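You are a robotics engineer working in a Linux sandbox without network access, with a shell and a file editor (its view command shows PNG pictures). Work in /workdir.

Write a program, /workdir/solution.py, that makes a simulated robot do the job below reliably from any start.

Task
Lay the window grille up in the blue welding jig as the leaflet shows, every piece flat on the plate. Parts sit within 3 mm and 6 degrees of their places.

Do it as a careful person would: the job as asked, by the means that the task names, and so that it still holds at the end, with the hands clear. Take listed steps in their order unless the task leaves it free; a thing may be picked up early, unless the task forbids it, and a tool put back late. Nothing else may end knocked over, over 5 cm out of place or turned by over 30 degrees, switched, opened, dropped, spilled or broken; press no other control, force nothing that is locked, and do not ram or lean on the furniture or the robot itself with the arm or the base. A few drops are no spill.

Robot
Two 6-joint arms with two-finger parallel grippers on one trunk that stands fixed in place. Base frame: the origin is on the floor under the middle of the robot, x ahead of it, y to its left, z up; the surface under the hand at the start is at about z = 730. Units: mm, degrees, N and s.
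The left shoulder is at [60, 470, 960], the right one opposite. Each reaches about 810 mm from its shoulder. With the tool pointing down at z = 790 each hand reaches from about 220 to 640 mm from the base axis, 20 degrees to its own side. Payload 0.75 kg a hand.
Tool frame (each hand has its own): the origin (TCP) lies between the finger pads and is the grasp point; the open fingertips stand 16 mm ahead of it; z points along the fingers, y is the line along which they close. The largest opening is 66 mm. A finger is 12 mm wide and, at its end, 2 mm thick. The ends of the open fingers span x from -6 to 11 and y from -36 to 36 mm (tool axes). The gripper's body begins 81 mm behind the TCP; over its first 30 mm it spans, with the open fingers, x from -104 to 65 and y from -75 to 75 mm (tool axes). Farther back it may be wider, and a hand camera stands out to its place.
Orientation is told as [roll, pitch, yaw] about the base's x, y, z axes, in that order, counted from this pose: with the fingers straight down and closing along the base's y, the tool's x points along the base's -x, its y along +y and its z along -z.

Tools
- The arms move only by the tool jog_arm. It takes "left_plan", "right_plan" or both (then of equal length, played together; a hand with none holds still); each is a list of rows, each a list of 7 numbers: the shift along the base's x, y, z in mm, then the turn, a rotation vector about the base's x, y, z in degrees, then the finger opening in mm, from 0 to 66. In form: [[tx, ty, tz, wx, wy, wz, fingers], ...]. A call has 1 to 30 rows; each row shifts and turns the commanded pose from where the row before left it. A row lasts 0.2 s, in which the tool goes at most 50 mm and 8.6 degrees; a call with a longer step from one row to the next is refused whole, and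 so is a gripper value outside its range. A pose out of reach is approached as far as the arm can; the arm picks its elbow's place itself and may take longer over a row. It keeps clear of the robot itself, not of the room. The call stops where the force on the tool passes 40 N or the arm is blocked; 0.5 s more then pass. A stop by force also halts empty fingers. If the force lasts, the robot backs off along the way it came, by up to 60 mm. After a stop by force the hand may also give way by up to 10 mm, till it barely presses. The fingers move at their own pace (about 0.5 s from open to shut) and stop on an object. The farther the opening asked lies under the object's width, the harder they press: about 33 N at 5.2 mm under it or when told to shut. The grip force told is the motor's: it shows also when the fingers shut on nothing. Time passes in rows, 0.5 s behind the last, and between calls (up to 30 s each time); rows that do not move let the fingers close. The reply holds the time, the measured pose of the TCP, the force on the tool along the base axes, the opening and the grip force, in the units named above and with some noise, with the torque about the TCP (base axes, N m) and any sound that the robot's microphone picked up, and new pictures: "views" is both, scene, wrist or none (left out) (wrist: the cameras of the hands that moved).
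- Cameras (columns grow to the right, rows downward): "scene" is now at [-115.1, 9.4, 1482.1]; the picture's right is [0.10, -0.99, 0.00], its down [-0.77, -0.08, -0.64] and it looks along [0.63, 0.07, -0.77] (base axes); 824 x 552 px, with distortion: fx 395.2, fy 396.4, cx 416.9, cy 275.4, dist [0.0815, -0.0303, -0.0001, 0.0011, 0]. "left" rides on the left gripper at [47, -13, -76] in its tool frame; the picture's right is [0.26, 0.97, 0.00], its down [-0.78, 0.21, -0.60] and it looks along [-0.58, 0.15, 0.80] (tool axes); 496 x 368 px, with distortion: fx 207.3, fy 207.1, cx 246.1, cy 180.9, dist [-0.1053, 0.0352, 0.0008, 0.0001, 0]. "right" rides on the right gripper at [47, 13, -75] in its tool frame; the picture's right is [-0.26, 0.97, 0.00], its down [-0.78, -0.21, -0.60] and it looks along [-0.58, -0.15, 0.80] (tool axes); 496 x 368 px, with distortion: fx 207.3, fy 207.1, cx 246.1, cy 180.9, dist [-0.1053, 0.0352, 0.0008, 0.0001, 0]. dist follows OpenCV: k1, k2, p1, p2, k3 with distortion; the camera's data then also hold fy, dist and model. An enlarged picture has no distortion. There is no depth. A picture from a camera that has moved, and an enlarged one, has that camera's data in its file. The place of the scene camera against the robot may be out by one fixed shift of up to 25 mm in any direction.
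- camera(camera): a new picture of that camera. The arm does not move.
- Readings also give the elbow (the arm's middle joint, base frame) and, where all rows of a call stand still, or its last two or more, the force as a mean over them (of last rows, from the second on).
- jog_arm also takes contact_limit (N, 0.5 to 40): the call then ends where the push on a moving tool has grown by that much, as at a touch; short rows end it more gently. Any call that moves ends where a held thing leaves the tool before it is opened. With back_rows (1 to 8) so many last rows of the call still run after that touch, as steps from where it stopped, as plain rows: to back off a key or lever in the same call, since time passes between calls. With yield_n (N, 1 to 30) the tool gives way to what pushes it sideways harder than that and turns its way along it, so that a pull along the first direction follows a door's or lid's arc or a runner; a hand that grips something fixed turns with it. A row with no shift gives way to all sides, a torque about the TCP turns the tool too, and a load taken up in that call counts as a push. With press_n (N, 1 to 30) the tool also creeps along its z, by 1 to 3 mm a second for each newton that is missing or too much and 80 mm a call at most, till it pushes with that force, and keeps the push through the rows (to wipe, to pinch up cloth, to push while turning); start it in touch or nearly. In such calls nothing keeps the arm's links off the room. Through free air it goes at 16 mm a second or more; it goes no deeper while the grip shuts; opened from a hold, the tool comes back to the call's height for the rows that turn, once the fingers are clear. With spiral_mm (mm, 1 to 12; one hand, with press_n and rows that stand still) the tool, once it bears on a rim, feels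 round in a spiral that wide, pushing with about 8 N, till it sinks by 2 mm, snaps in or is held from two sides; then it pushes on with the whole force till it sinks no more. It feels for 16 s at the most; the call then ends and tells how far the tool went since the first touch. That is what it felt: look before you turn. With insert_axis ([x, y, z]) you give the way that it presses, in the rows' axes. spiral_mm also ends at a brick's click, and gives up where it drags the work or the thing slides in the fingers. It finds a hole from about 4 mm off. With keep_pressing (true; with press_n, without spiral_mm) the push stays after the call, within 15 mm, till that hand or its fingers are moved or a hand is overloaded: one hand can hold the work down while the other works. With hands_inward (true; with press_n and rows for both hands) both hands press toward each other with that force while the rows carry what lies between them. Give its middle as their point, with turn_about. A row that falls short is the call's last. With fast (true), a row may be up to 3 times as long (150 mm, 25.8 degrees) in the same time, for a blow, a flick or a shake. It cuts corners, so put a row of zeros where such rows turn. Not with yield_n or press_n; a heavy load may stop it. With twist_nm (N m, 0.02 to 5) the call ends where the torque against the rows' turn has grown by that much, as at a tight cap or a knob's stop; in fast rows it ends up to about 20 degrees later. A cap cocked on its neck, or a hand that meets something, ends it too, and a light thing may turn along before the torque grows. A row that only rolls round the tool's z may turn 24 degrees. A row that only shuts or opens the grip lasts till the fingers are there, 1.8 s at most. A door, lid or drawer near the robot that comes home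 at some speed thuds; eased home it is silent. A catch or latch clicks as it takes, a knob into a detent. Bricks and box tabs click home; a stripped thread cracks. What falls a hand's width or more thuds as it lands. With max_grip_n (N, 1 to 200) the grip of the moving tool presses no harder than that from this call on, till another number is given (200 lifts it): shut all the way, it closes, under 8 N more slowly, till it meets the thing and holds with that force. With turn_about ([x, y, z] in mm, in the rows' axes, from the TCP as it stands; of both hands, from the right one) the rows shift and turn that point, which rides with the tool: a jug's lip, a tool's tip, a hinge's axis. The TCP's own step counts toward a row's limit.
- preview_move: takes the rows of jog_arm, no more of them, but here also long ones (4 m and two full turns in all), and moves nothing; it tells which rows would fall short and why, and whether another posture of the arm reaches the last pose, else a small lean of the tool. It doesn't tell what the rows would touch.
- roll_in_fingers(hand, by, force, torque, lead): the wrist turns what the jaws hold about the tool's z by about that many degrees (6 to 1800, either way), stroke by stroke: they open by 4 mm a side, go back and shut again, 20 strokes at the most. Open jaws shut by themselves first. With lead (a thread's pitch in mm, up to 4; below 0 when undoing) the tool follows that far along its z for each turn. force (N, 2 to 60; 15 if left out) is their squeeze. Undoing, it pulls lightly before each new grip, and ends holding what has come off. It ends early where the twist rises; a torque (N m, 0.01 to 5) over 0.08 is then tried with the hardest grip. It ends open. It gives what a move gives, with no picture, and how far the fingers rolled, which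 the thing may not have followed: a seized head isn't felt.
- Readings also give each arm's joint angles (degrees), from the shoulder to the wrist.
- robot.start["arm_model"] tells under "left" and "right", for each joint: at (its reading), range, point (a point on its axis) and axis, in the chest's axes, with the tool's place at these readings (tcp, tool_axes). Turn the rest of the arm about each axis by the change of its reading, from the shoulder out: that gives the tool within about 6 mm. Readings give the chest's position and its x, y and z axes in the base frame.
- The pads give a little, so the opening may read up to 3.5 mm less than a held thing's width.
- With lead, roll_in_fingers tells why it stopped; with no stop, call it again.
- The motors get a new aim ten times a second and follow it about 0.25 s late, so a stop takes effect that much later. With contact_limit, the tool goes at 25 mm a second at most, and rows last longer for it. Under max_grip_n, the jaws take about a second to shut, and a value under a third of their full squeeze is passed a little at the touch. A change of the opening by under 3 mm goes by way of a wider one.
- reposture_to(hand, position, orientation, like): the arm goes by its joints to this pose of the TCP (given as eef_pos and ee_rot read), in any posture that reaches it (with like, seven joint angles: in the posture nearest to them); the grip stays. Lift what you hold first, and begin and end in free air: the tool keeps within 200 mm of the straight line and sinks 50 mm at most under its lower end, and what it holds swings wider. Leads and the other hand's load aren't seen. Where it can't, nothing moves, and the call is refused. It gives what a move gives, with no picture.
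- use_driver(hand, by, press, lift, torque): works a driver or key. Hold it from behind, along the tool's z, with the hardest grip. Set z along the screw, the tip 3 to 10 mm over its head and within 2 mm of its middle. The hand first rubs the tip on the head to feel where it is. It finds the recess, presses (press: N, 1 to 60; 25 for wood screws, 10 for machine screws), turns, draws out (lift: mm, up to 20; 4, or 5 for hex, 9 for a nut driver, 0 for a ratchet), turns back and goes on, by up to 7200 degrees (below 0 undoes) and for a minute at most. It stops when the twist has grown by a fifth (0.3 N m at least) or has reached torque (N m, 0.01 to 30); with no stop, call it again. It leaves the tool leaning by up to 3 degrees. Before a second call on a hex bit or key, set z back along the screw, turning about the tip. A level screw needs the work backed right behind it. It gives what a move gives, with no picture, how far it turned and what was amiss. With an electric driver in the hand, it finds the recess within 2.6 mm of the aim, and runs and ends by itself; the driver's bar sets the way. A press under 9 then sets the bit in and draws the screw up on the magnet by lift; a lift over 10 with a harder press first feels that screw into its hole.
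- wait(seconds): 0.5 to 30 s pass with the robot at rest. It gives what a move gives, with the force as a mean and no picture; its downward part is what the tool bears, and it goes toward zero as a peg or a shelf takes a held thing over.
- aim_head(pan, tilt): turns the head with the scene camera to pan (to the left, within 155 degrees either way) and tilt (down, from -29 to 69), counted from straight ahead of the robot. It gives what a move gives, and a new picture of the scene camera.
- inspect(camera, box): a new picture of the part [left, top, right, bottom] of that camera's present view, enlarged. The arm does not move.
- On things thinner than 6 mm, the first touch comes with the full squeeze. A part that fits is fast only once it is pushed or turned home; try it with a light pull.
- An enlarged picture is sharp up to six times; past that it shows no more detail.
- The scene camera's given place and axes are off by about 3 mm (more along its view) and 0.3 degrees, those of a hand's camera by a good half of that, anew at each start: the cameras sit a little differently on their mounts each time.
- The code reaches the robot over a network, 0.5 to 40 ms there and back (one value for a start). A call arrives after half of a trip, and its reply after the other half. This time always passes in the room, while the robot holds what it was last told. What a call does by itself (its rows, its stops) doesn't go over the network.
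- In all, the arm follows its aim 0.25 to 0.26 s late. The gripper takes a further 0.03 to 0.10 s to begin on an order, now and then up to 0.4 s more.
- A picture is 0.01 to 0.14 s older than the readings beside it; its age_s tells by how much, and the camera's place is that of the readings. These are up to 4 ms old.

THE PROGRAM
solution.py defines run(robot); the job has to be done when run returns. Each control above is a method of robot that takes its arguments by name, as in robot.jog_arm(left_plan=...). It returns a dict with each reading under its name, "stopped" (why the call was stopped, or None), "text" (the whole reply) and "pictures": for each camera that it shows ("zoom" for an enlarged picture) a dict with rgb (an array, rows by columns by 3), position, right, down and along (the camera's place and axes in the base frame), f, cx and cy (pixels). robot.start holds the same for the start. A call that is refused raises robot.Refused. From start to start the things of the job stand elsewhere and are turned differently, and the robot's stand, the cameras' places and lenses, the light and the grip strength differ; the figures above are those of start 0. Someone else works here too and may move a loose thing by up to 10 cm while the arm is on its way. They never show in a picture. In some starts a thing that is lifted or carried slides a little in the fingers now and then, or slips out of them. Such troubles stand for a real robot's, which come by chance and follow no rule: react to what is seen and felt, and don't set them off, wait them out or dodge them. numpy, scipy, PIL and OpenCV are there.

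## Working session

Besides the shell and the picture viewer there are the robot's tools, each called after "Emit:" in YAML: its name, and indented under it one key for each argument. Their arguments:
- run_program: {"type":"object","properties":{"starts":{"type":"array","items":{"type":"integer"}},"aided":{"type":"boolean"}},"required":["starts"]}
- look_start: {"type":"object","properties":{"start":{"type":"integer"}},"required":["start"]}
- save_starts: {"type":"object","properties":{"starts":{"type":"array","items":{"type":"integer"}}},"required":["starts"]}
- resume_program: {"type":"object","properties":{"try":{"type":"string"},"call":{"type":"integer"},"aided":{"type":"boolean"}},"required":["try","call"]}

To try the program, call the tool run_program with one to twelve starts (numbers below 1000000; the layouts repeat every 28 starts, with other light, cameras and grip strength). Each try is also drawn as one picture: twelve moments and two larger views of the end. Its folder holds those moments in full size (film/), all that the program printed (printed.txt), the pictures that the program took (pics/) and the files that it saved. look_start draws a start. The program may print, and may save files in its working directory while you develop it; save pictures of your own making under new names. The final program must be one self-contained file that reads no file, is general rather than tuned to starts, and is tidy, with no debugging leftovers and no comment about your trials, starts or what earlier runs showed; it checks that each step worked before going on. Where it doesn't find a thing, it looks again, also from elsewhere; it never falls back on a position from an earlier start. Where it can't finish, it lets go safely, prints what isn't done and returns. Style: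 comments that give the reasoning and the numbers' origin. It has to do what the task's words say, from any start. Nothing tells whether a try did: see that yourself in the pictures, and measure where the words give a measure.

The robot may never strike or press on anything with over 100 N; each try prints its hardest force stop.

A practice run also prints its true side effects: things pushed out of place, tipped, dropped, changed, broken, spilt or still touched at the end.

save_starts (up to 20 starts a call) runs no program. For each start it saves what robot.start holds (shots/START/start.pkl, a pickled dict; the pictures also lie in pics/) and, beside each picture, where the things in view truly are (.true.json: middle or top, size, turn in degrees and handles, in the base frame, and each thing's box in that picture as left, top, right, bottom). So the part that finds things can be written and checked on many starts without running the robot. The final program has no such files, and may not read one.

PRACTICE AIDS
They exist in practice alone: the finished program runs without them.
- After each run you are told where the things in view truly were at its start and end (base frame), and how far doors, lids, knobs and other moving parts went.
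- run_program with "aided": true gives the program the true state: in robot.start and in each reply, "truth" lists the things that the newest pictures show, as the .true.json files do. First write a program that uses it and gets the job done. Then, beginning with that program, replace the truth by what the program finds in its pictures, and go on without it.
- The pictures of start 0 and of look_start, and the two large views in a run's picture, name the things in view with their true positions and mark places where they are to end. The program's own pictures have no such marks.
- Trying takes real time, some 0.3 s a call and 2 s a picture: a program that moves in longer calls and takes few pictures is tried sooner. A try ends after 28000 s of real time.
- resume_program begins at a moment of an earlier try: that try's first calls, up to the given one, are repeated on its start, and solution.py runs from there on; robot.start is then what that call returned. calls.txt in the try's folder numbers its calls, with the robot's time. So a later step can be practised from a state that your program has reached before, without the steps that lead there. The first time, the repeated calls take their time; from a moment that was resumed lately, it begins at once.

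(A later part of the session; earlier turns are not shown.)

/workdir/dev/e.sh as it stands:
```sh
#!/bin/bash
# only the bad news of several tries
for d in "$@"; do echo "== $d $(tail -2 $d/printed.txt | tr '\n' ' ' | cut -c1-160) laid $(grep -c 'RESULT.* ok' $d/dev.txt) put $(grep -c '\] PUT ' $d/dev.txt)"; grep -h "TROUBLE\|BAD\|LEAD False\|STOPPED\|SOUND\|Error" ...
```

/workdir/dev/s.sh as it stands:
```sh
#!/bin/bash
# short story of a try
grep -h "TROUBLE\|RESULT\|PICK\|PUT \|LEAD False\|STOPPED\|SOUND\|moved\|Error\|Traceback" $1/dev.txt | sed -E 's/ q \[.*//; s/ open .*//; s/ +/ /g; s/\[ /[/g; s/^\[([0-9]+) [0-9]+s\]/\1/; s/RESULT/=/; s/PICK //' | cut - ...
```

Emit:
run_program:
  starts: [58,72,73,76,78]

```text
start 58: the program ran to its end; ended at 1092 s after 682 calls; force stops 0; side effects: none; picture: runs/026_start58/film.png
truly, at the start (base frame, mm): welding jig middle [578.0, 10.0, 754.0], turned -90.0 degrees; long mitred tube middle [673.0, 307.0, 752.0], turned -90.0 degrees; long mitred tube middle [330.0, 243.0, 747.0], turned 73.0 degrees; short mitred tube middle [568.0, 307.0, 752.0], turned -90.0 degrees; short mitred tube middle [425.0, 280.0, 752.0], turned -92.0 degrees; square-cut tube middle [729.0, 253.0, 752.0], turned 101.0 degrees; square-cut tube middle [476.0, 319.0, 752.0], turned 85.0 degrees; round hoop middle [378.0, -225.0, 752.0], turned 136.0 degrees; round hoop middle [607.0, -455.0, 740.0], turned -161.0 degrees; round hoop middle [526.0, -296.0, 752.0], turned -103.0 degrees; round hoop middle [721.0, -300.0, 752.0], turned -71.0 degrees; brass square middle [464.0, -364.0, 752.0], turned 109.0 degrees; brass square middle [591.0, -364.0, 752.0], turned -170.0 degrees; brass oval middle [323.0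, 33.0, 740.0], turned 79.0 degrees; brass oval middle [623.0, -226.0, 752.0], turned 46.0 degrees; white job board middle [563.0, 10.0, 736.0], turned -90.0 degrees
truly, at the end (base frame, mm): welding jig middle [576.0, 11.0, 754.0], turned -90.0 degrees; long mitred tube middle [665.0, 10.0, 764.0], turned -90.0 degrees; long mitred tube middle [486.0, 12.0, 764.0], turned 90.0 degrees; short mitred tube middle [574.0, -99.0, 764.0], turned 180.0 degrees; short mitred tube middle [576.0, 120.0, 764.0], turned 0.0 degrees; square-cut tube middle [576.0, -25.0, 764.0], turned 180.0 degrees; square-cut tube middle [577.0, 48.0, 764.0], turned 0.0 degrees; round hoop middle [523.0, -62.0, 764.0], turned 136.0 degrees; round hoop middle [523.0, 84.0, 764.0], turned -96.0 degrees; round hoop middle [628.0, -62.0, 764.0], turned -89.0 degrees; round hoop middle [629.0, 83.0, 764.0], turned -20.0 degrees; brass square middle [575.0, -62.0, 764.0], turned 135.0 degrees; brass square middle [575.0, 84.0, 764.0], turned 135.0 degrees; brass oval middle [536.0, 12.0, 764.0], turned 91.0 degrees; brass oval middle [615.0, 11.0, 764.0], turned 90.0 degrees; cloth middle [402.0, -561.0, 741.0], its own corners [[429.0, -601.0, 731.0], [463.0, -502.0, 731.0], [326.0, -480.0, 731.0], [337.0, -621.0, 733.0]], 54% lying open
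The grille is laid up.
calls 682 time 1090 real 1285

start 72: the program ran to its end; ended at 1192 s after 716 calls; force stops 0; side effects: none; picture: runs/026_start72/film.png
truly, at the start (base frame, mm): welding jig middle [578.0, 10.0, 754.0], turned -90.0 degrees; long mitred tube middle [637.0, 340.0, 752.0], turned 88.0 degrees; long mitred tube middle [333.0, 316.0, 740.0], turned -100.0 degrees; short mitred tube middle [590.0, 395.0, 752.0], turned 89.0 degrees; short mitred tube middle [392.0, 262.0, 752.0], turned -93.0 degrees; square-cut tube middle [735.0, 248.0, 752.0], turned -77.0 degrees; square-cut tube middle [472.0, 298.0, 752.0], turned 100.0 degrees; round hoop middle [403.0, -19.0, 752.0], turned -35.0 degrees; round hoop middle [385.0, -255.0, 752.0], turned 15.0 degrees; round hoop middle [682.0, -398.0, 752.0], turned -18.0 degrees; round hoop middle [493.0, -266.0, 752.0], turned -59.0 degrees; brass square middle [474.0, -398.0, 752.0], turned -2.0 degrees; brass square middle [402.0, -330.0, 752.0], turned -109.0 degrees; brass oval middle [385.0, -142.0, 752.0], turned -12.0 degrees; brass oval middle [567.0, -390.0, 752.0], turned 13.0 degrees; white job board middle [563.0, 10.0, 736.0], turned -90.0 degrees
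truly, at the end (base frame, mm): welding jig middle [575.0, 11.0, 754.0], turned -89.0 degrees; long mitred tube middle [664.0, 11.0, 764.0], turned -89.0 degrees; long mitred tube middle [486.0, 10.0, 764.0], turned 91.0 degrees; short mitred tube middle [575.0, -99.0, 764.0], turned -179.0 degrees; short mitred tube middle [573.0, 120.0, 764.0], turned 1.0 degrees; square-cut tube middle [575.0, -26.0, 764.0], turned 1.0 degrees; square-cut tube middle [574.0, 48.0, 764.0], turned 1.0 degrees; round hoop middle [522.0, 83.0, 764.0], turned -59.0 degrees; round hoop middle [523.0, -63.0, 764.0], turned 12.0 degrees; round hoop middle [627.0, 84.0, 764.0], turned 15.0 degrees; round hoop middle [628.0, -62.0, 764.0], turned -36.0 degrees; brass square middle [575.0, -63.0, 764.0], turned 45.0 degrees; brass square middle [574.0, 84.0, 764.0], turned 44.0 degrees; brass oval middle [615.0, 12.0, 764.0], turned 91.0 degrees; brass oval middle [535.0, 10.0, 764.0], turned 91.0 degrees; cloth middle [402.0, -561.0, 741.0], its own corners [[429.0, -601.0, 731.0], [463.0, -502.0, 731.0], [326.0, -480.0, 731.0], [337.0, -621.0, 733.0]], 54% lying open
Trouble: the square-cut tube is not where it was
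The grille is laid up.
calls 716 time 1190 real 1416

start 73: the program ran to its end; ended at 1248 s after 772 calls; force stops 0; side effects: none; picture: runs/026_start73/film.png
truly, at the start (base frame, mm): welding jig middle [578.0, 10.0, 754.0], turned -90.0 degrees; long mitred tube middle [673.0, 307.0, 752.0], turned -90.0 degrees; long mitred tube middle [353.0, 382.0, 750.0], turned -125.0 degrees; short mitred tube middle [568.0, 307.0, 752.0], turned -90.0 degrees; short mitred tube middle [611.0, 333.0, 752.0], turned 88.0 degrees; square-cut tube middle [730.0, 294.0, 752.0], turned 84.0 degrees; square-cut tube middle [356.0, 116.0, 751.0], turned 149.0 degrees; round hoop middle [333.0, -328.0, 740.0], turned -76.0 degrees; round hoop middle [543.0, -334.0, 752.0], turned -5.0 degrees; round hoop middle [714.0, -236.0, 752.0], turned 90.0 degrees; round hoop middle [649.0, -376.0, 752.0], turned 13.0 degrees; brass square middle [609.0, -311.0, 752.0], turned -3.0 degrees; brass square middle [452.0, -392.0, 752.0], turned 111.0 degrees; brass oval middle [612.0, -228.0, 752.0], turned -149.0 degrees; brass oval middle [369.0, -58.0, 752.0], turned 164.0 degrees; white job board middle [563.0, 10.0, 736.0], turned -90.0 degrees
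truly, at the end (base frame, mm): welding jig middle [575.0, 11.0, 754.0], turned -90.0 degrees; long mitred tube middle [664.0, 12.0, 764.0], turned -90.0 degrees; long mitred tube middle [486.0, 10.0, 764.0], turned 90.0 degrees; short mitred tube middle [573.0, 121.0, 764.0], turned 1.0 degrees; short mitred tube middle [576.0, -98.0, 764.0], turned -180.0 degrees; square-cut tube middle [575.0, -26.0, 764.0], turned -180.0 degrees; square-cut tube middle [575.0, 48.0, 764.0], turned -179.0 degrees; round hoop middle [629.0, -62.0, 764.0], turned -166.0 degrees; round hoop middle [523.0, -63.0, 764.0], turned 55.0 degrees; round hoop middle [628.0, 84.0, 764.0], turned 131.0 degrees; round hoop middle [521.0, 84.0, 764.0], turned 48.0 degrees; brass square middle [573.0, 84.0, 764.0], turned 49.0 degrees; brass square middle [577.0, -62.0, 764.0], turned 136.0 degrees; brass oval middle [615.0, 12.0, 764.0], turned -89.0 degrees; brass oval middle [536.0, 11.0, 764.0], turned -89.0 degrees; cloth middle [402.0, -561.0, 741.0], its own corners [[429.0, -601.0, 731.0], [463.0, -502.0, 731.0], [326.0, -480.0, 731.0], [337.0, -621.0, 733.0]], 54% lying open
Trouble: the arm was stopped: stopped in row 7 (left hand): the held thing left the tool; the commanded pose is now the measured one
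Trouble: the short mitred tube does not show in the hand
The grille is laid up.
calls 772 time 1246 real 1512

start 76: the program ran to its end; ended at 1201 s after 743 calls; force stops 0; side effects: none; picture: runs/026_start76/film.png
truly, at the start (base frame, mm): welding jig middle [578.0, 10.0, 754.0], turned -90.0 degrees; long mitred tube middle [673.0, 307.0, 752.0], turned -90.0 degrees; long mitred tube middle [463.0, 307.0, 752.0], turned -90.0 degrees; short mitred tube middle [336.0, 330.0, 740.0], turned -90.0 degrees; short mitred tube middle [333.0, 125.0, 748.0], turned -50.0 degrees; square-cut tube middle [620.0, 307.0, 752.0], turned -90.0 degrees; square-cut tube middle [743.0, 272.0, 752.0], turned -82.0 degrees; round hoop middle [572.0, -426.0, 750.0], turned 133.0 degrees; round hoop middle [372.0, -300.0, 752.0], turned 54.0 degrees; round hoop middle [401.0, -78.0, 752.0], turned -6.0 degrees; round hoop middle [698.0, -303.0, 752.0], turned -138.0 degrees; brass square middle [568.0, -313.0, 752.0], turned -51.0 degrees; brass square middle [494.0, -215.0, 752.0], turned 9.0 degrees; brass oval middle [467.0, -383.0, 752.0], turned 23.0 degrees; brass oval middle [327.0, -160.0, 746.0], turned -91.0 degrees; white job board middle [563.0, 10.0, 736.0], turned -90.0 degrees
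truly, at the end (base frame, mm): welding jig middle [573.0, 10.0, 754.0], turned -90.0 degrees; long mitred tube middle [662.0, 10.0, 764.0], turned -90.0 degrees; long mitred tube middle [483.0, 10.0, 764.0], turned 90.0 degrees; short mitred tube middle [572.0, -99.0, 764.0], turned 0.0 degrees; short mitred tube middle [572.0, 120.0, 764.0], turned 0.0 degrees; square-cut tube middle [572.0, 47.0, 764.0], turned -180.0 degrees; square-cut tube middle [572.0, -27.0, 764.0], turned 0.0 degrees; round hoop middle [519.0, 83.0, 764.0], turned -130.0 degrees; round hoop middle [626.0, -63.0, 764.0], turned -31.0 degrees; round hoop middle [520.0, -64.0, 764.0], turned -7.0 degrees; round hoop middle [625.0, 84.0, 764.0], turned -86.0 degrees; brass square middle [573.0, 83.0, 764.0], turned 47.0 degrees; brass square middle [571.0, -63.0, 764.0], turned 46.0 degrees; brass oval middle [612.0, 10.0, 764.0], turned -89.0 degrees; brass oval middle [533.0, 9.0, 764.0], turned 90.0 degrees; cloth middle [402.0, -561.0, 741.0], its own corners [[429.0, -601.0, 731.0], [463.0, -502.0, 731.0], [326.0, -480.0, 731.0], [337.0, -621.0, 733.0]], 54% lying open
The grille is laid up.
calls 743 time 1200 real 1476

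start 78: the program ran to its end; ended at 1143 s after 695 calls; force stops 0; side effects: none; picture: runs/026_start78/film.png
truly, at the start (base frame, mm): welding jig middle [578.0, -90.0, 754.0], turned -90.0 degrees; long mitred tube middle [645.0, 187.0, 752.0], turned 91.0 degrees; long mitred tube middle [463.0, 207.0, 752.0], turned -90.0 degrees; short mitred tube middle [565.0, 266.0, 752.0], turned -90.0 degrees; short mitred tube middle [345.0, 212.0, 750.0], turned -38.0 degrees; square-cut tube middle [726.0, 289.0, 752.0], turned 75.0 degrees; square-cut tube middle [374.0, -55.0, 752.0], turned 78.0 degrees; round hoop middle [448.0, -494.0, 752.0], turned -164.0 degrees; round hoop middle [473.0, -402.0, 752.0], turned -65.0 degrees; round hoop middle [729.0, -283.0, 752.0], turned -31.0 degrees; round hoop middle [595.0, -525.0, 750.0], turned 19.0 degrees; brass square middle [377.0, -295.0, 752.0], turned -132.0 degrees; brass square middle [380.0, -409.0, 752.0], turned -83.0 degrees; brass oval middle [343.0, -183.0, 748.0], turned -89.0 degrees; brass oval middle [595.0, -387.0, 752.0], turned 51.0 degrees; white job board middle [563.0, -90.0, 736.0], turned -90.0 degrees
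truly, at the end (base frame, mm): welding jig middle [575.0, -88.0, 754.0], turned -89.0 degrees; long mitred tube middle [664.0, -86.0, 764.0], turned -89.0 degrees; long mitred tube middle [486.0, -89.0, 764.0], turned 91.0 degrees; short mitred tube middle [572.0, 22.0, 764.0], turned 1.0 degrees; short mitred tube middle [576.0, -197.0, 764.0], turned -179.0 degrees; square-cut tube middle [574.0, -51.0, 764.0], turned 1.0 degrees; square-cut tube middle [575.0, -124.0, 764.0], turned 1.0 degrees; round hoop middle [629.0, -160.0, 764.0], turned -23.0 degrees; round hoop middle [524.0, -161.0, 764.0], turned -45.0 degrees; round hoop middle [626.0, -14.0, 764.0], turned 1.0 degrees; round hoop middle [523.0, -15.0, 764.0], turned 118.0 degrees; brass square middle [576.0, -160.0, 764.0], turned -134.0 degrees; brass square middle [574.0, -15.0, 764.0], turned 44.0 degrees; brass oval middle [615.0, -87.0, 764.0], turned 91.0 degrees; brass oval middle [537.0, -88.0, 764.0], turned 90.0 degrees; cloth middle [402.0, -661.0, 741.0], its own corners [[429.0, -701.0, 731.0], [463.0, -602.0, 731.0], [326.0, -580.0, 731.0], [337.0, -721.0, 733.0]], 54% lying open
The grille is laid up.
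calls 695 time 1141 real 1402
```

```bash
cd /workdir; ls runs | tail -12; ls runs/026_start76 | head -30; ls runs/026_start76/film
```

```text
024_start65
024_start69
025_start60
025_start61
025_start71
025_start75
025_start77
026_start58
026_start72
026_start73
026_start76
026_start78
calls.txt
ck115.pkl
ck147.pkl
ck183.pkl
ck202.pkl
ck229.pkl
ck261.pkl
ck297.pkl
ck330.pkl
ck355.pkl
ck388.pkl
ck39.pkl
ck424.pkl
ck442.pkl
ck478.pkl
ck507.pkl
ck532.pkl
ck557.pkl
ck584.pkl
ck613.pkl
ck651.pkl
ck66.pkl
ck674.pkl
ck708.pkl
ck92.pkl
dev.txt
f000.jpg
f000.pkl
f001.jpg
f001.pkl
00_0s.png
01_60s.png
02_107s.png
03_141s.png
04_205s.png
05_265s.png
06_382s.png
07_484s.png
08_670s.png
09_835s.png
10_1086s.png
11_1201s.png
```

```bash
cd /workdir; dev/s.sh runs/026_start76 200
```

```text
39 left SHORT(334,125,756 y-50 t7) roll 0 lean 5 w20
57 PUT SHORT(463,475,748 y-0 t0)
66 right HOOP(401,-79,760 y-146 t0) roll 0 lean 5 w52
82 PUT HOOP(476,-299,760 y180 t0)
92 right OVAL(326,-160,755 y-0 t12) roll 0 lean 5 w52
106 PUT OVAL(405,-217,760 y-15 t0)
136 moved [425.9 8.4 762.2 0.1 0.1 89.7]
147 left LONG(465,307,761 y-90 t0) roll 0 lean 5 w20
183 = LONG ok [1.0 0.2 -0.5] [0.4 -0.9 -0.7]
183 RAKE left LONG(675,306,761 y-90 t0) slant 24 pull [-28.6 0.0] tip [-90.2 27.0 -1.0]
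202 left LONG(663,305,760 y-84 t0) roll -10 lean 10 w20
219 PUT LONG(569,223,760 y-75 t0)
229 left LONG(567,223,760 y-75 t0) roll 0 lean -30 w20
261 = LONG ok [0.3 0.0 -0.2] [-0.3 0.1 -0.4]
261 left SHORT(466,475,749 y0 t0) roll 0 lean 5 w20
297 = SHORT ok [0.8 0.0 -0.1] [0.1 0.8 -0.1]
297 left SHORT(337,329,749 y-91 t90) roll 0 lean 5 w20
320 PUT SHORT(266,213,748 y-90 t0)
330 left SHORT(266,213,748 y-90 t0) roll 0 lean 5 w20
346 PUT SHORT(265,41,748 y-90 t0)
355 right SHORT(263,41,748 y-89 t0) roll 0 lean 10 w20
388 = SHORT ok [0.4 0.0 -0.1] [0.4 -0.1 -0.3]
388 left BAR(622,305,761 y90 t0) roll 0 lean 5 w20
424 = BAR ok [0.4 0.0 -0.1] [-0.0 -0.4 -0.6]
424 RAKE left BAR(743,269,762 y-79 t3) slant 48 pull [-143.3 0.0] tip [-43.2 35.3 3.7]
442 left BAR(653,274,760 y141 t0) roll 0 lean -20 w20
478 = BAR ok [0.3 0.2 0.0] [0.2 0.3 -0.1]
478 right SQUARE(493,-216,760 y-172 t1) roll 0 lean 5 w38
507 = SQUARE ok [2.1 1.9 -0.0] [0.6 2.0 -0.1]
507 right SQUARE(567,-315,760 y-50 t0) roll 0 lean -25 w38
532 = SQUARE ok [0.8 1.6 0.1] [-0.8 0.3 0.1]
532 right HOOP(476,-300,761 y54 t0) roll 0 lean 5 w52
557 = HOOP ok [0.5 0.0 0.1] [-0.3 0.4 -0.0]
557 right HOOP(370,-300,761 y175 t1) roll 0 lean 10 w52
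584 = HOOP ok [0.4 0.0 1.4] [-0.0 -0.4 0.4]
584 right HOOP(571,-428,758 y-102 t27) roll 0 lean 15 w52
613 = HOOP ok [0.4 0.0 -0.0] [-0.4 0.1 -0.0]
613 right HOOP(697,-305,760 y98 t0) roll 0 lean -35 w52
642 SNUG [1.7 0.0 1.0]
651 = HOOP ok [0.8 0.0 0.3] [-0.0 0.8 0.2]
651 right OVAL(407,-217,761 y-15 t1) roll 0 lean 5 w52
674 = OVAL ok [0.5 0.2 0.3] [-0.5 -0.1 0.2]
674 right OVAL(465,-384,761 y111 t1) roll 0 lean 20 w52
698 = OVAL ok [0.7 0.2 0.4] [-0.6 -0.4 0.4]
732 moved [575.4 9.5 762.2 0.1 0.0 89.8]
```

```bash
cd /workdir; ls runs/026_start76/*.png runs/026_start76/*.json runs/026_start76/*.txt; ls runs/026_start76/f*.jpg | tail -5; cat runs/026_start76/printed.txt | tail -20
```

```text
runs/026_start76/calls.txt
runs/026_start76/dev.txt
runs/026_start76/film.png
runs/026_start76/lag.txt
runs/026_start76/printed.txt
runs/026_start76/f113.jpg
runs/026_start76/f114.jpg
runs/026_start76/f115.jpg
runs/026_start76/f116.jpg
runs/026_start76/f117.jpg
The grille is laid up.
calls 743 time 1200 real 1476ls: cannot access 'runs/026_start76/*.json': No such file or directory
```

View /workdir/runs/026_start76/film.png

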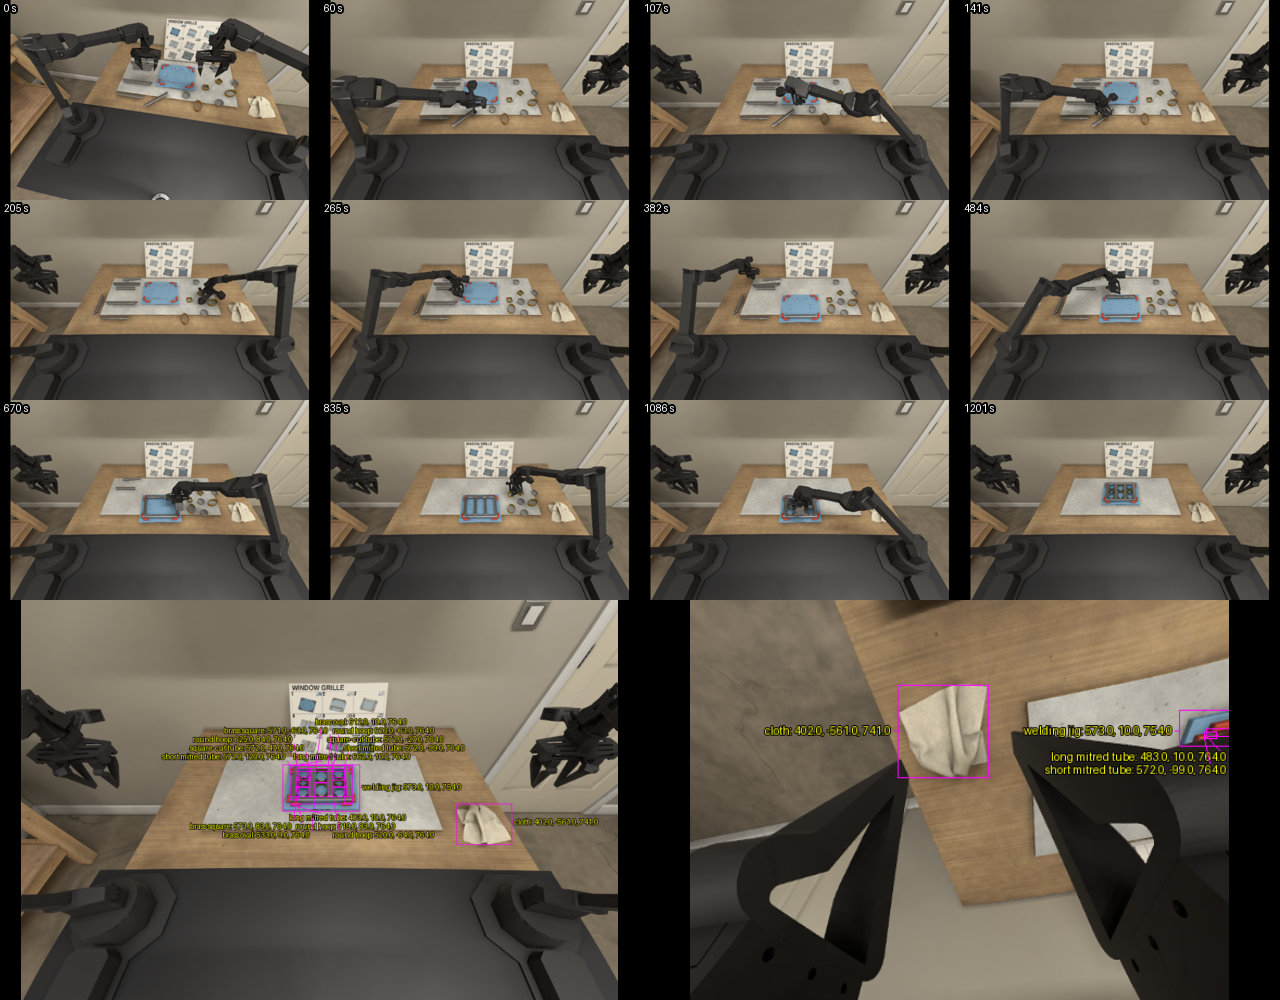

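```bash
cd /workdir; tail -30 runs/026_start76/dev.txt | cut -c1-200; ls runs/026_start76/pics | tail -12; grep -n "SHORT" runs/026_start76/dev.txt | cut -c1-220 | head -60
```

```text
[708 1145s] survey jig [ 424.4    9.7  762.2    0.1    0.0   90.4] 14  empty 0
[708 1145s]    slots []
[708 1145s] checkpoint
[708 1145s] MOVE JIG [ 424.4    9.7  762.2    0.1    0.0   90.4] [ 579.3    8.5  762.2    0.0    0.0   89.7]
[709 1154s]    travel miss [-0.4  0.5 -0.1  0.1 -0.0 -0.2]
[710 1154s]    fit before grasp s [ 57] seen 3490 d [-0.1  0.1  0.3 -0.0 -0.1 -0.0] sd [ 0.1  0.1  0.1  0.0  0.0  0.0] #116
[711 1156s]    slide 1 miss [-1.2  0.9 -0.2  0.0 -0.0  0.0] F [-1.6  0.4  2.7] w 50.5
[712 1156s]    slide 1 miss [-0.7 -0.5 -0.0  0.0  0.3 -0.3] F [ 0.7 -1.1  3.5] w 50.5
[713 1157s]    slide 1 miss [-0.2  0.6 -0.1  0.1 -0.1  0.0] F [-5.5  4.1  2.3] w 50.5
[714 1159s]    slide 1 miss [-0.4  0.3 -0.3  0.1  0.2  0.1] F [ 1.7 -0.8  3.3] w 50.5
[715 1160s]    slide 1 miss [-0.5  0.2  0.3  0.1  0.1  0.1] F [ 1.2 -0.8  3.6] w 50.5
[716 1165s]    travel miss [-0.6 -0.5 -0.8 -0.1  0.1 -0.1]
[717 1165s]    fit before grasp s [ 52] seen 3540 d [-0.0  0.0 -0.1 -0.0  0.0  0.0] sd [ 0.1  0.1  0.1  0.0  0.0  0.0] #117
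[718 1166s]    slide 1 miss [ 0.1 -0.7 -0.7 -0.2  0.1  0.0] F [ 0.9  1.0  3.3] w 50.2
[719 1167s]    slide 1 miss [-0.8 -0.0  0.4 -0.0  0.0  0.2] F [-3.0 -2.1  1.1] w 50.2
[720 1168s]    slide 1 miss [-0.6 -0.0 -0.7  0.1  0.0  0.2] F [ 2.1  0.5  3.4] w 50.2
[721 1170s]    slide 1 miss [ 1.0  0.6  0.5  0.1 -0.0 -0.2] F [ 0.1  0.9  3.5] w 50.2
[722 1170s]    slide 1 miss [ 1.4  0.7  0.1  0.2 -0.1 -0.4] F [-6.3 -4.0  3.2] w 50.2
[723 1172s]    fingers 0 -> 35.8 grip 32.9
[724 1173s]    fingers 0 -> 35.7 grip 32.6
[725 1178s]    jig at [ 570.7    9.0  762.2    0.1    0.0   89.6]
[726 1179s]    jig at [ 574.4    9.4  762.2    0.1    0.0   89.8]
[727 1180s]    jig at [ 575.4    9.5  762.2    0.1    0.0   89.8]
[729 1182s]    fingers 50 -> 49.5 grip 0.0
[730 1184s]    fingers 50 -> 49.9 grip 0.1
[732 1187s] moved [ 575.4    9.5  762.2    0.1    0.0   89.8]
[734 1194s]    travel miss [ 0.9 -0.8 -0.8 -0.2  0.3  0.3]
[736 1200s]    travel miss [ 0.3  1.1 -1.2  0.3  0.1  0.2]
[743 1200s] survey jig [ 573.8    8.6  762.2    0.1    0.0   90.0] 14  empty 0
[743 1200s]    slots []
787_zoom.json
787_zoom.png
788_zoom.json
788_zoom.png
789_zoom.json
789_zoom.png
790_zoom.json
790_zoom.png
791_zoom.json
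791_zoom.png
792_zoom.json
792_zoom.png
1:[10 5s] survey jig [ 579.3    8.5  762.2    0.0    0.0   89.7] 14 LONG(675,306,760 y-90 t0) LONG(465,307,760 y-90 t0) SHORT(334,125,756 y-50 t7) SHORT(338,330,748 y-91 t90) BAR(622,306,760 y90 t0) BAR(744,269,762 y-79 
19:[39 122s] PICK left SHORT(334,125,756 y-50 t7) roll 0 lean 5 w20 open 35 tip [ 0.0  0.0 -3.0] q [-53.5  47.8  85.6   7.1  47.9  -6.9]
37:[57 160s] PUT SHORT(463,475,748 y-0 t0)
39:[66 165s] survey jig [ 579.2    8.5  762.2    0.0    0.0   89.7] 14 LONG(675,306,760 y-90 t0) LONG(465,307,760 y-90 t0) SHORT(338,330,748 y-91 t90) BAR(622,306,760 y90 t0) BAR(743,269,762 y-79 t3) HOOP(401,-79,760 y-1
61:[92 218s] survey jig [ 579.2    8.5  762.2    0.0    0.0   89.7] 14 LONG(675,306,760 y-90 t0) LONG(465,307,761 y-90 t0) SHORT(338,330,748 y-91 t90) BAR(622,306,760 y90 t0) BAR(743,269,762 y-79 t3) OVAL(326,-160,755 y-
82:[115 253s] survey jig [ 579.2    8.5  762.2    0.1    0.1   89.7] 14 LONG(675,306,761 y-90 t0) LONG(465,307,761 y-90 t0) SHORT(338,330,748 y-91 t90) BAR(622,306,761 y90 t0) BAR(743,269,762 y-79 t3) OVAL(465,-384,760 y
107:[147 309s] survey jig [ 424.5    9.8  762.2    0.1    0.1   90.4] 14 LONG(675,306,761 y-90 t0) LONG(465,307,761 y-90 t0) SHORT(337,330,749 y-91 t90) BAR(622,306,761 y90 t0) BAR(743,269,762 y-79 t3) OVAL(465,-384,760 
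165:[202 388s] survey jig [ 424.4    9.8  762.2    0.1    0.1   90.4] 14 SHORT(337,330,749 y-91 t90) BAR(622,306,761 y90 t0) BAR(743,269,762 y-79 t3) OVAL(465,-384,760 y112 t1) HOOP(572,-428,758 y-101 t27) SQUARE(567,-31
187:[229 439s] survey jig [ 424.4    9.8  762.2    0.1    0.1   90.4] 14 SHORT(337,329,749 y-91 t90) BAR(622,306,761 y90 t0) BAR(743,269,762 y-79 t3) OVAL(465,-384,761 y112 t1) HOOP(572,-428,758 y-101 t27) SQUARE(567,-31
231:[261 490s] PICK left SHORT(466,475,749 y0 t0) roll 0 lean 5 w20 open 35 tip [ 0.0  0.0 -3.0] q [  0.7  47.2  89.0   0.9  50.8   1.6]
241:[271 504s] LAY left SHORT [ 109.8    0.0] side [ 1.0  0.0] q [-42.3  54.3  63.3  -1.2  66.0 -40.3]
278:[297 529s] RESULT SHORT ok [ 0.8  0.0 -0.1] [ 0.1  0.8 -0.1]
280:[297 529s] PICK left SHORT(337,329,749 y-91 t90) roll 0 lean 5 w20 open 35 tip [ 0.0  0.0  2.0] q [-30.5  34.0 114.8   8.6  36.1  54.6]
303:[320 568s] PUT SHORT(266,213,748 y-90 t0)
305:[330 578s] survey jig [ 424.4    9.9  762.2    0.1    0.1   90.4] 14 BAR(622,305,761 y90 t0) BAR(743,269,762 y-79 t3) OVAL(465,-384,761 y112 t1) HOOP(572,-428,758 y-101 t27) SQUARE(567,-315,760 y-50 t0) HOOP(697,-305
308:[330 578s] PICK left SHORT(266,213,748 y-90 t0) roll 0 lean 5 w20 open 35 tip [ 0.0  0.0 -3.0] q [-53.6  37.6 109.2   5.8  39.4  33.1]
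325:[346 611s] PUT SHORT(265,41,748 y-90 t0)
327:[355 618s] survey jig [ 424.3    9.9  762.2    0.1    0.1   90.4] 14 BAR(622,305,761 y90 t0) BAR(743,269,762 y-79 t3) OVAL(465,-384,761 y111 t1) HOOP(572,-428,758 y-101 t27) SQUARE(567,-315,760 y-50 t0) HOOP(697,-305
330:[355 618s] PICK right SHORT(263,41,748 y-89 t0) roll 0 lean 10 w20 open 35 tip [ 0.0  0.0 -3.0] q [  66.7   59.1   65.0    5.9   46.3  153.7]
341:[367 650s] LAY right SHORT [-109.8    0.0] side [-1.0  0.0] q [  48.4   50.6   70.6   -8.4   53.3 -126.6]
366:[388 689s] RESULT SHORT ok [ 0.4  0.0 -0.1] [ 0.4 -0.1 -0.3]
```

```bash
cd /workdir; python3 -c "
from PIL import Image
a=Image.open('runs/026_start76/f116.jpg');b=Image.open('runs/026_start76/f117.jpg');c=Image.open('runs/026_start76/f115.jpg');d=Image.open('runs/026_start76/f114.jpg')
print(a.size,b.size,c.size,d.size)
"; grep -n "fit " runs/026_start76/dev.txt | sed -n 1,200p | grep -n "" | awk -F'#' '{print $1 "#" $2}' | cut -c1-60,150-200 | sed -n 30,62p; ls runs/026_start76/pics | grep png | tail -40 | tr '\n' ' '
```

```text
(989, 736) (989, 736) (2094, 736) (2094, 736)
30:228:[261 490s]    fit laid s [ 78  82] seen 1128 d [ 0.1 
31:233:[264 496s]    fit before grasp s [ 76] seen 480 d [-0
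32:239:[271 504s]    fit grasp s [ 73] seen 325 d [ 0.1  0.2
33:244:[274 508s]    fit grasp s [ 77  70] seen 690 d [ 1.2 
34:254:[282 515s]    fit grasp s [ 73  61] seen 562 d [ 0.7 
35:259:[285 517s]    fit grasp s [ 72  69] seen 535 d [-0.2 
36:264:[288 518s]    fit grasp s [ 74  68] seen 522 d [-0.1 
37:269:[291 519s]    fit grasp s [ 73  67] seen 508 d [-0.1 
38:276:[297 529s]    fit laid s [ 69  75] seen 858 d [-0.8  
39:277:[297 529s]    fit laid s [ 82  72] seen 810 d [ 0.4  
40:282:[300 536s]    fit before grasp s [ 81] seen 510 d [ 0
41:291:[310 545s]    fit grasp s [ 83] seen 385 d [ 1.0 -0.0
42:295:[313 557s]    fit grasp s [ 79] seen 372 d [ 2.4  0.1
43:310:[333 592s]    fit before grasp s [ 72] seen 482 d [-0
44:316:[340 600s]    fit grasp s [ 86] seen 365 d [ 1.0  0.0
45:320:[342 605s]    fit grasp s [ 86] seen 370 d [-0.0 -0.0
46:332:[359 641s]    fit before grasp s [ 77] seen 510 d [-0
47:339:[367 650s]    fit grasp s [ 75] seen 370 d [-0.3 -0.1
48:344:[372 667s]    fit grasp s [ 67  66] seen 542 d [ 0.4 
49:352:[378 674s]    fit grasp s [ 71  79] seen 412 d [ 0.0 
50:357:[381 675s]    fit grasp s [ 69  91] seen 390 d [ 0.0 
51:364:[388 689s]    fit laid s [ 53  58] seen 952 d [ 0.1  
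52:365:[388 689s]    fit laid s [ 54  51] seen 768 d [-0.9  
53:370:[392 700s]    fit before grasp s [ 79] seen 378 d [ 3
54:379:[402 710s]    fit grasp s [ 84] seen 360 d [-0.3  0.3
55:384:[405 715s]    fit grasp s [ 79  70] seen 602 d [-0.7 
56:393:[412 724s]    fit grasp s [ 74  56] seen 548 d [ 0.4 
57:398:[415 725s]    fit grasp s [ 76  74] seen 515 d [ 0.2 
58:403:[418 727s]    fit grasp s [ 76  53] seen 465 d [-0.0 
59:410:[424 738s]    fit laid s [ 72  60] seen 800 d [ 0.1 -
60:411:[424 738s]    fit laid s [ 74  72] seen 732 d [ 0.4 -
61:416:[427 746s]    fit before grasp s [ 83] seen 178 d [ 4
62:428:[445 776s]    fit before grasp s [ 68] seen 362 d [ 0
673_zoom.png 674_zoom.png 684_zoom.png 685_zoom.png 688_zoom.png 689_zoom.png 697_zoom.png 698_zoom.png 700_zoom.png 707_zoom.png 710_zoom.png 711_zoom.png 717_zoom.png 718_zoom.png 721_zoom.png 722_zoom.png 726_zoom.png 732_zoom.png 735_zoom.png 736_zoom.png 741_zoom.png 742_zoom.png 745_zoom.png 746_zoom.png 751_zoom.png 752_zoom.png 753_zoom.png 754_zoom.png 755_zoom.png 756_zoom.png 757_zoom.png 759_zoom.png 766_zoom.png 786_zoom.png 787_zoom.png 788_zoom.png 789_zoom.png 790_zoom.png 791_zoom.png 792_zoom.png 
```

View /workdir/runs/026_start76/pics/766_zoom.png

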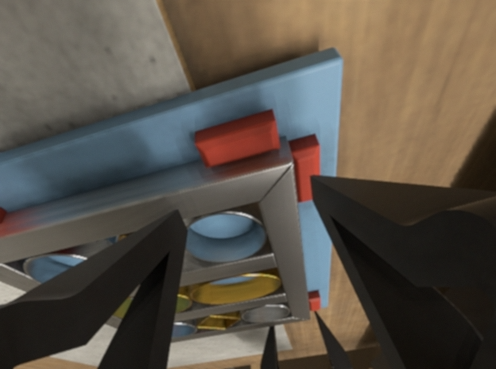

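View /workdir/runs/026_start76/f114.jpg

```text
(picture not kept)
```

```bash
cd /workdir; dev/e.sh runs/026_start* | cut -c1-200 | head -80; for s in 58 72 73 78; do echo == $s; dev/s.sh runs/026_start$s 110 | grep -v "^[0-9]* \(left\|right\) " | awk '{printf "%s; ", $0} END {print ""}' | sed 's/ ok \[[^]]*\]//g'; done
```

```text
== runs/026_start58 The grille is laid up. calls 682 time 1090 real 1285  laid 14 put 3
338 LEAD False;
== runs/026_start72 The grille is laid up. calls 716 time 1190 real 1416  laid 14 put 5
352 TROUBLE the square-cut tube is not where it was;
== runs/026_start73 The grille is laid up. calls 772 time 1246 real 1512  laid 15 put 4
228 STOPPED jog_arm stopped in row 7 (left hand): the held thing left the tool; the commanded pose is now the measured o;228 TROUBLE the arm was stopped: stopped in row 7 (left hand): the held thing l
== runs/026_start76 The grille is laid up. calls 743 time 1200 real 1476  laid 14 put 6

== runs/026_start78 The grille is laid up. calls 695 time 1141 real 1402  laid 14 put 5

== 58
58 PUT LONG(320,341,752 y90 t0); 82 PUT OVAL(481,502,752 y0 t0); 108 moved [427.7 12.3 765.6 0.1 0.1 89.9]; 154 = LONG [0.0 -1.2 -1.3]; 154 RAKE left LONG(677,312,764 y-90 t0) slant 24 pull [-57.1 0.0] tip [-70.0 27.0 -1.0]; 212 = LONG [1.1 0.4 -0.2]; 242 = SHORT [0.1 0.3 -0.2]; 261 PUT SHORT(271,138,752 y-90 t0); 303 = SHORT [0.0 -0.6 -0.2]; 338 LEAD False; 362 = BAR [-0.3 -0.3 0.0]; 362 RAKE left BAR(733,258,764 y101 t0) slant 48 pull [-143.3 0.0] tip [42.3 -41.3 -0.9]; 411 = BAR [-0.1 -0.9 0.1]; 437 = SQUARE [0.1 0.6 0.1]; 462 = SQUARE [-0.1 0.1 0.1]; 490 = HOOP [0.1 -0.7 0.2]; 515 = HOOP [0.2 0.6 0.5]; 544 = HOOP [-0.9 0.1 0.2]; 571 SNUG [2.3 0.0 0.1]; 580 = HOOP [-0.5 -1.0 -0.8]; 605 = OVAL [0.3 0.4 0.1]; 635 = OVAL [0.0 0.2 0.4];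 671 moved [580.6 14.7 765.5 0.1 0.1 90.3]; 
== 72
61 PUT SHORT(406,303,761 y-90 t0); 88 PUT HOOP(554,-298,761 y30 t0); 112 PUT OVAL(303,-227,749 y75 t0); 143 moved [428.2 13.0 762.5 0.1 0.1 89.8]; 191 = LONG [0.0 -0.6 -0.7]; 210 PUT LONG(531,353,761 y90 t0); 249 = LONG [-0.4 -0.0 -0.3]; 283 = SHORT [-0.7 1.1 -0.2]; 304 PUT SHORT(270,-35,749 y-90 t0); 349 = SHORT [0.2 0.9 -0.2]; 352 TROUBLE the square-cut tube is not where it was; 396 = BAR [-0.4 0.3 -0.1]; 396 RAKE left BAR(724,254,761 y-77 t0) slant 48 pull [-143.3 0.0] tip [-41.8 35.0 3.1]; 443 = BAR [-0.2 0.6 0.0]; 472 = SQUARE [-0.3 0.4 -0.0]; 498 = SQUARE [-1.1 1.9 0.0]; 524 = HOOP [0.1 -0.4 0.1]; 553 = HOOP [-0.0 0.2 0.4]; 581 = HOOP [0.1 -0.2 -0.0]; 608 SNUG [2.6 0.0 0.1]; 617 = HOOP [-1.6 0.0 -0.1]; 642 = OVAL [-0.4 0.3 0.2]; 673 = OVAL [-0.1 -0.1 0.3]; 705 moved [567.4 16.0 762.5 0.1 0.1 90.1]; 
== 73
59 PUT BAR(421,218,770 y-180 t0); 86 PUT OVAL(437,-240,770 y45 t0); 119 moved [425.9 11.2 772.4 0.1 0.1 89.5]; 166 = LONG [-0.6 -0.8 -1.1]; 166 RAKE left LONG(665,318,771 y-90 t0) slant 24 pull [-28.6 0.0] tip [-70.1 27.0 -1.0]; 219 = LONG [0.3 0.1 -0.4]; 228 STOPPED jog_arm stopped in row 7 (left hand): the held thing left the tool; the commanded pose is now the ; 228 TROUBLE the arm was stopped: stopped in row 7 (left hand): the held thing left the tool; the commanded pos; 233 TROUBLE the short mitred tube does not show in the hand; 235 TROUBLE the short mitred tube does not show in the hand; 283 = SHORT [-0.3 0.5 -0.4]; 301 PUT SHORT(266,-33,758 y-90 t0); 318 = closer LONG; 346 = SHORT [0.3 0.0 -0.1]; 381 = BAR [-0.2 0.6 -0.0]; 381 RAKE left BAR(722,305,771 y-96 t0) slant 48 pull [-114.7 0.0] tip [-54.6 41.7 -0.9]; 432 = BAR [-0.2 0.9 0.0]; 457 = SQUARE [0.1 -1.3 -0.1]; 484 = SQUARE BAD [2.7 1.1 0.2] [-1.1 2.5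 0.1]; 515 = SQUARE [-0.1 1.0 -0.1]; 543 = HOOP [-0.2 0.5 0.4]; 567 = HOOP [-0.3 -0.0 0.7]; 594 = HOOP [0.7 -0.2 0.1]; 617 SNUG [2.7 0.0 -0.1]; 626 = HOOP [-0.9 -0.8 -0.0]; 650 = OVAL BAD [0.5 0.6 2.1] [-0.1 -0.5 1.8]; 670 PUT OVAL(513,-216,770 y165 t0); 706 = OVAL [-0.6 -0.1 -0.2]; 728 = OVAL [0.2 0.2 0.4]; 761 moved [569.5 20.8 772.4 0.2 0.1 90.5]; 
== 78
37 RAKE left LONG(642,193,766 y90 t0) slant 24 pull [-28.6 0.0] tip [49.8 -27.0 -0.9]; 75 PUT LONG(604,443,754 y-30 t0); 101 PUT BAR(481,-322,766 y-165 t0); 124 PUT OVAL(297,-233,754 y-0 t0); 151 PUT LONG(366,400,754 y45 t0); 185 moved [428.5 -12.9 768.0 0.1 0.1 90.1]; 226 = LONG [0.3 -0.7 -0.9]; 261 = LONG [0.6 0.1 -0.4]; 299 = SHORT [0.3 1.2 -2.0]; 313 PUT SHORT(265,-26,754 y-90 t0); 350 = SHORT [0.2 -1.0 -0.3]; 380 = BAR [0.3 0.2 -0.0]; 380 RAKE left BAR(722,294,767 y74 t1) slant 48 pull [-110.8 29.7] tip [-29.5 -39.0 -0.5]; 440 = BAR [0.1 0.3 -0.2]; 463 = SQUARE [0.1 0.3 0.0]; 489 = SQUARE [-0.8 2.2 0.0]; 511 = HOOP [0.2 -0.8 0.1]; 537 = HOOP [0.2 -0.1 0.0]; 562 SNUG [2.1 0.0 0.1]; 571 = HOOP [0.7 -1.5 0.1]; 594 = HOOP [-0.3 1.5 0.0]; 621 = OVAL [0.0 -1.4 0.3]; 650 = OVAL [-0.0 -0.4 0.4]; 684 moved [572.9 -82.6 768.0 0.1 0.1 89.5]; 
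```

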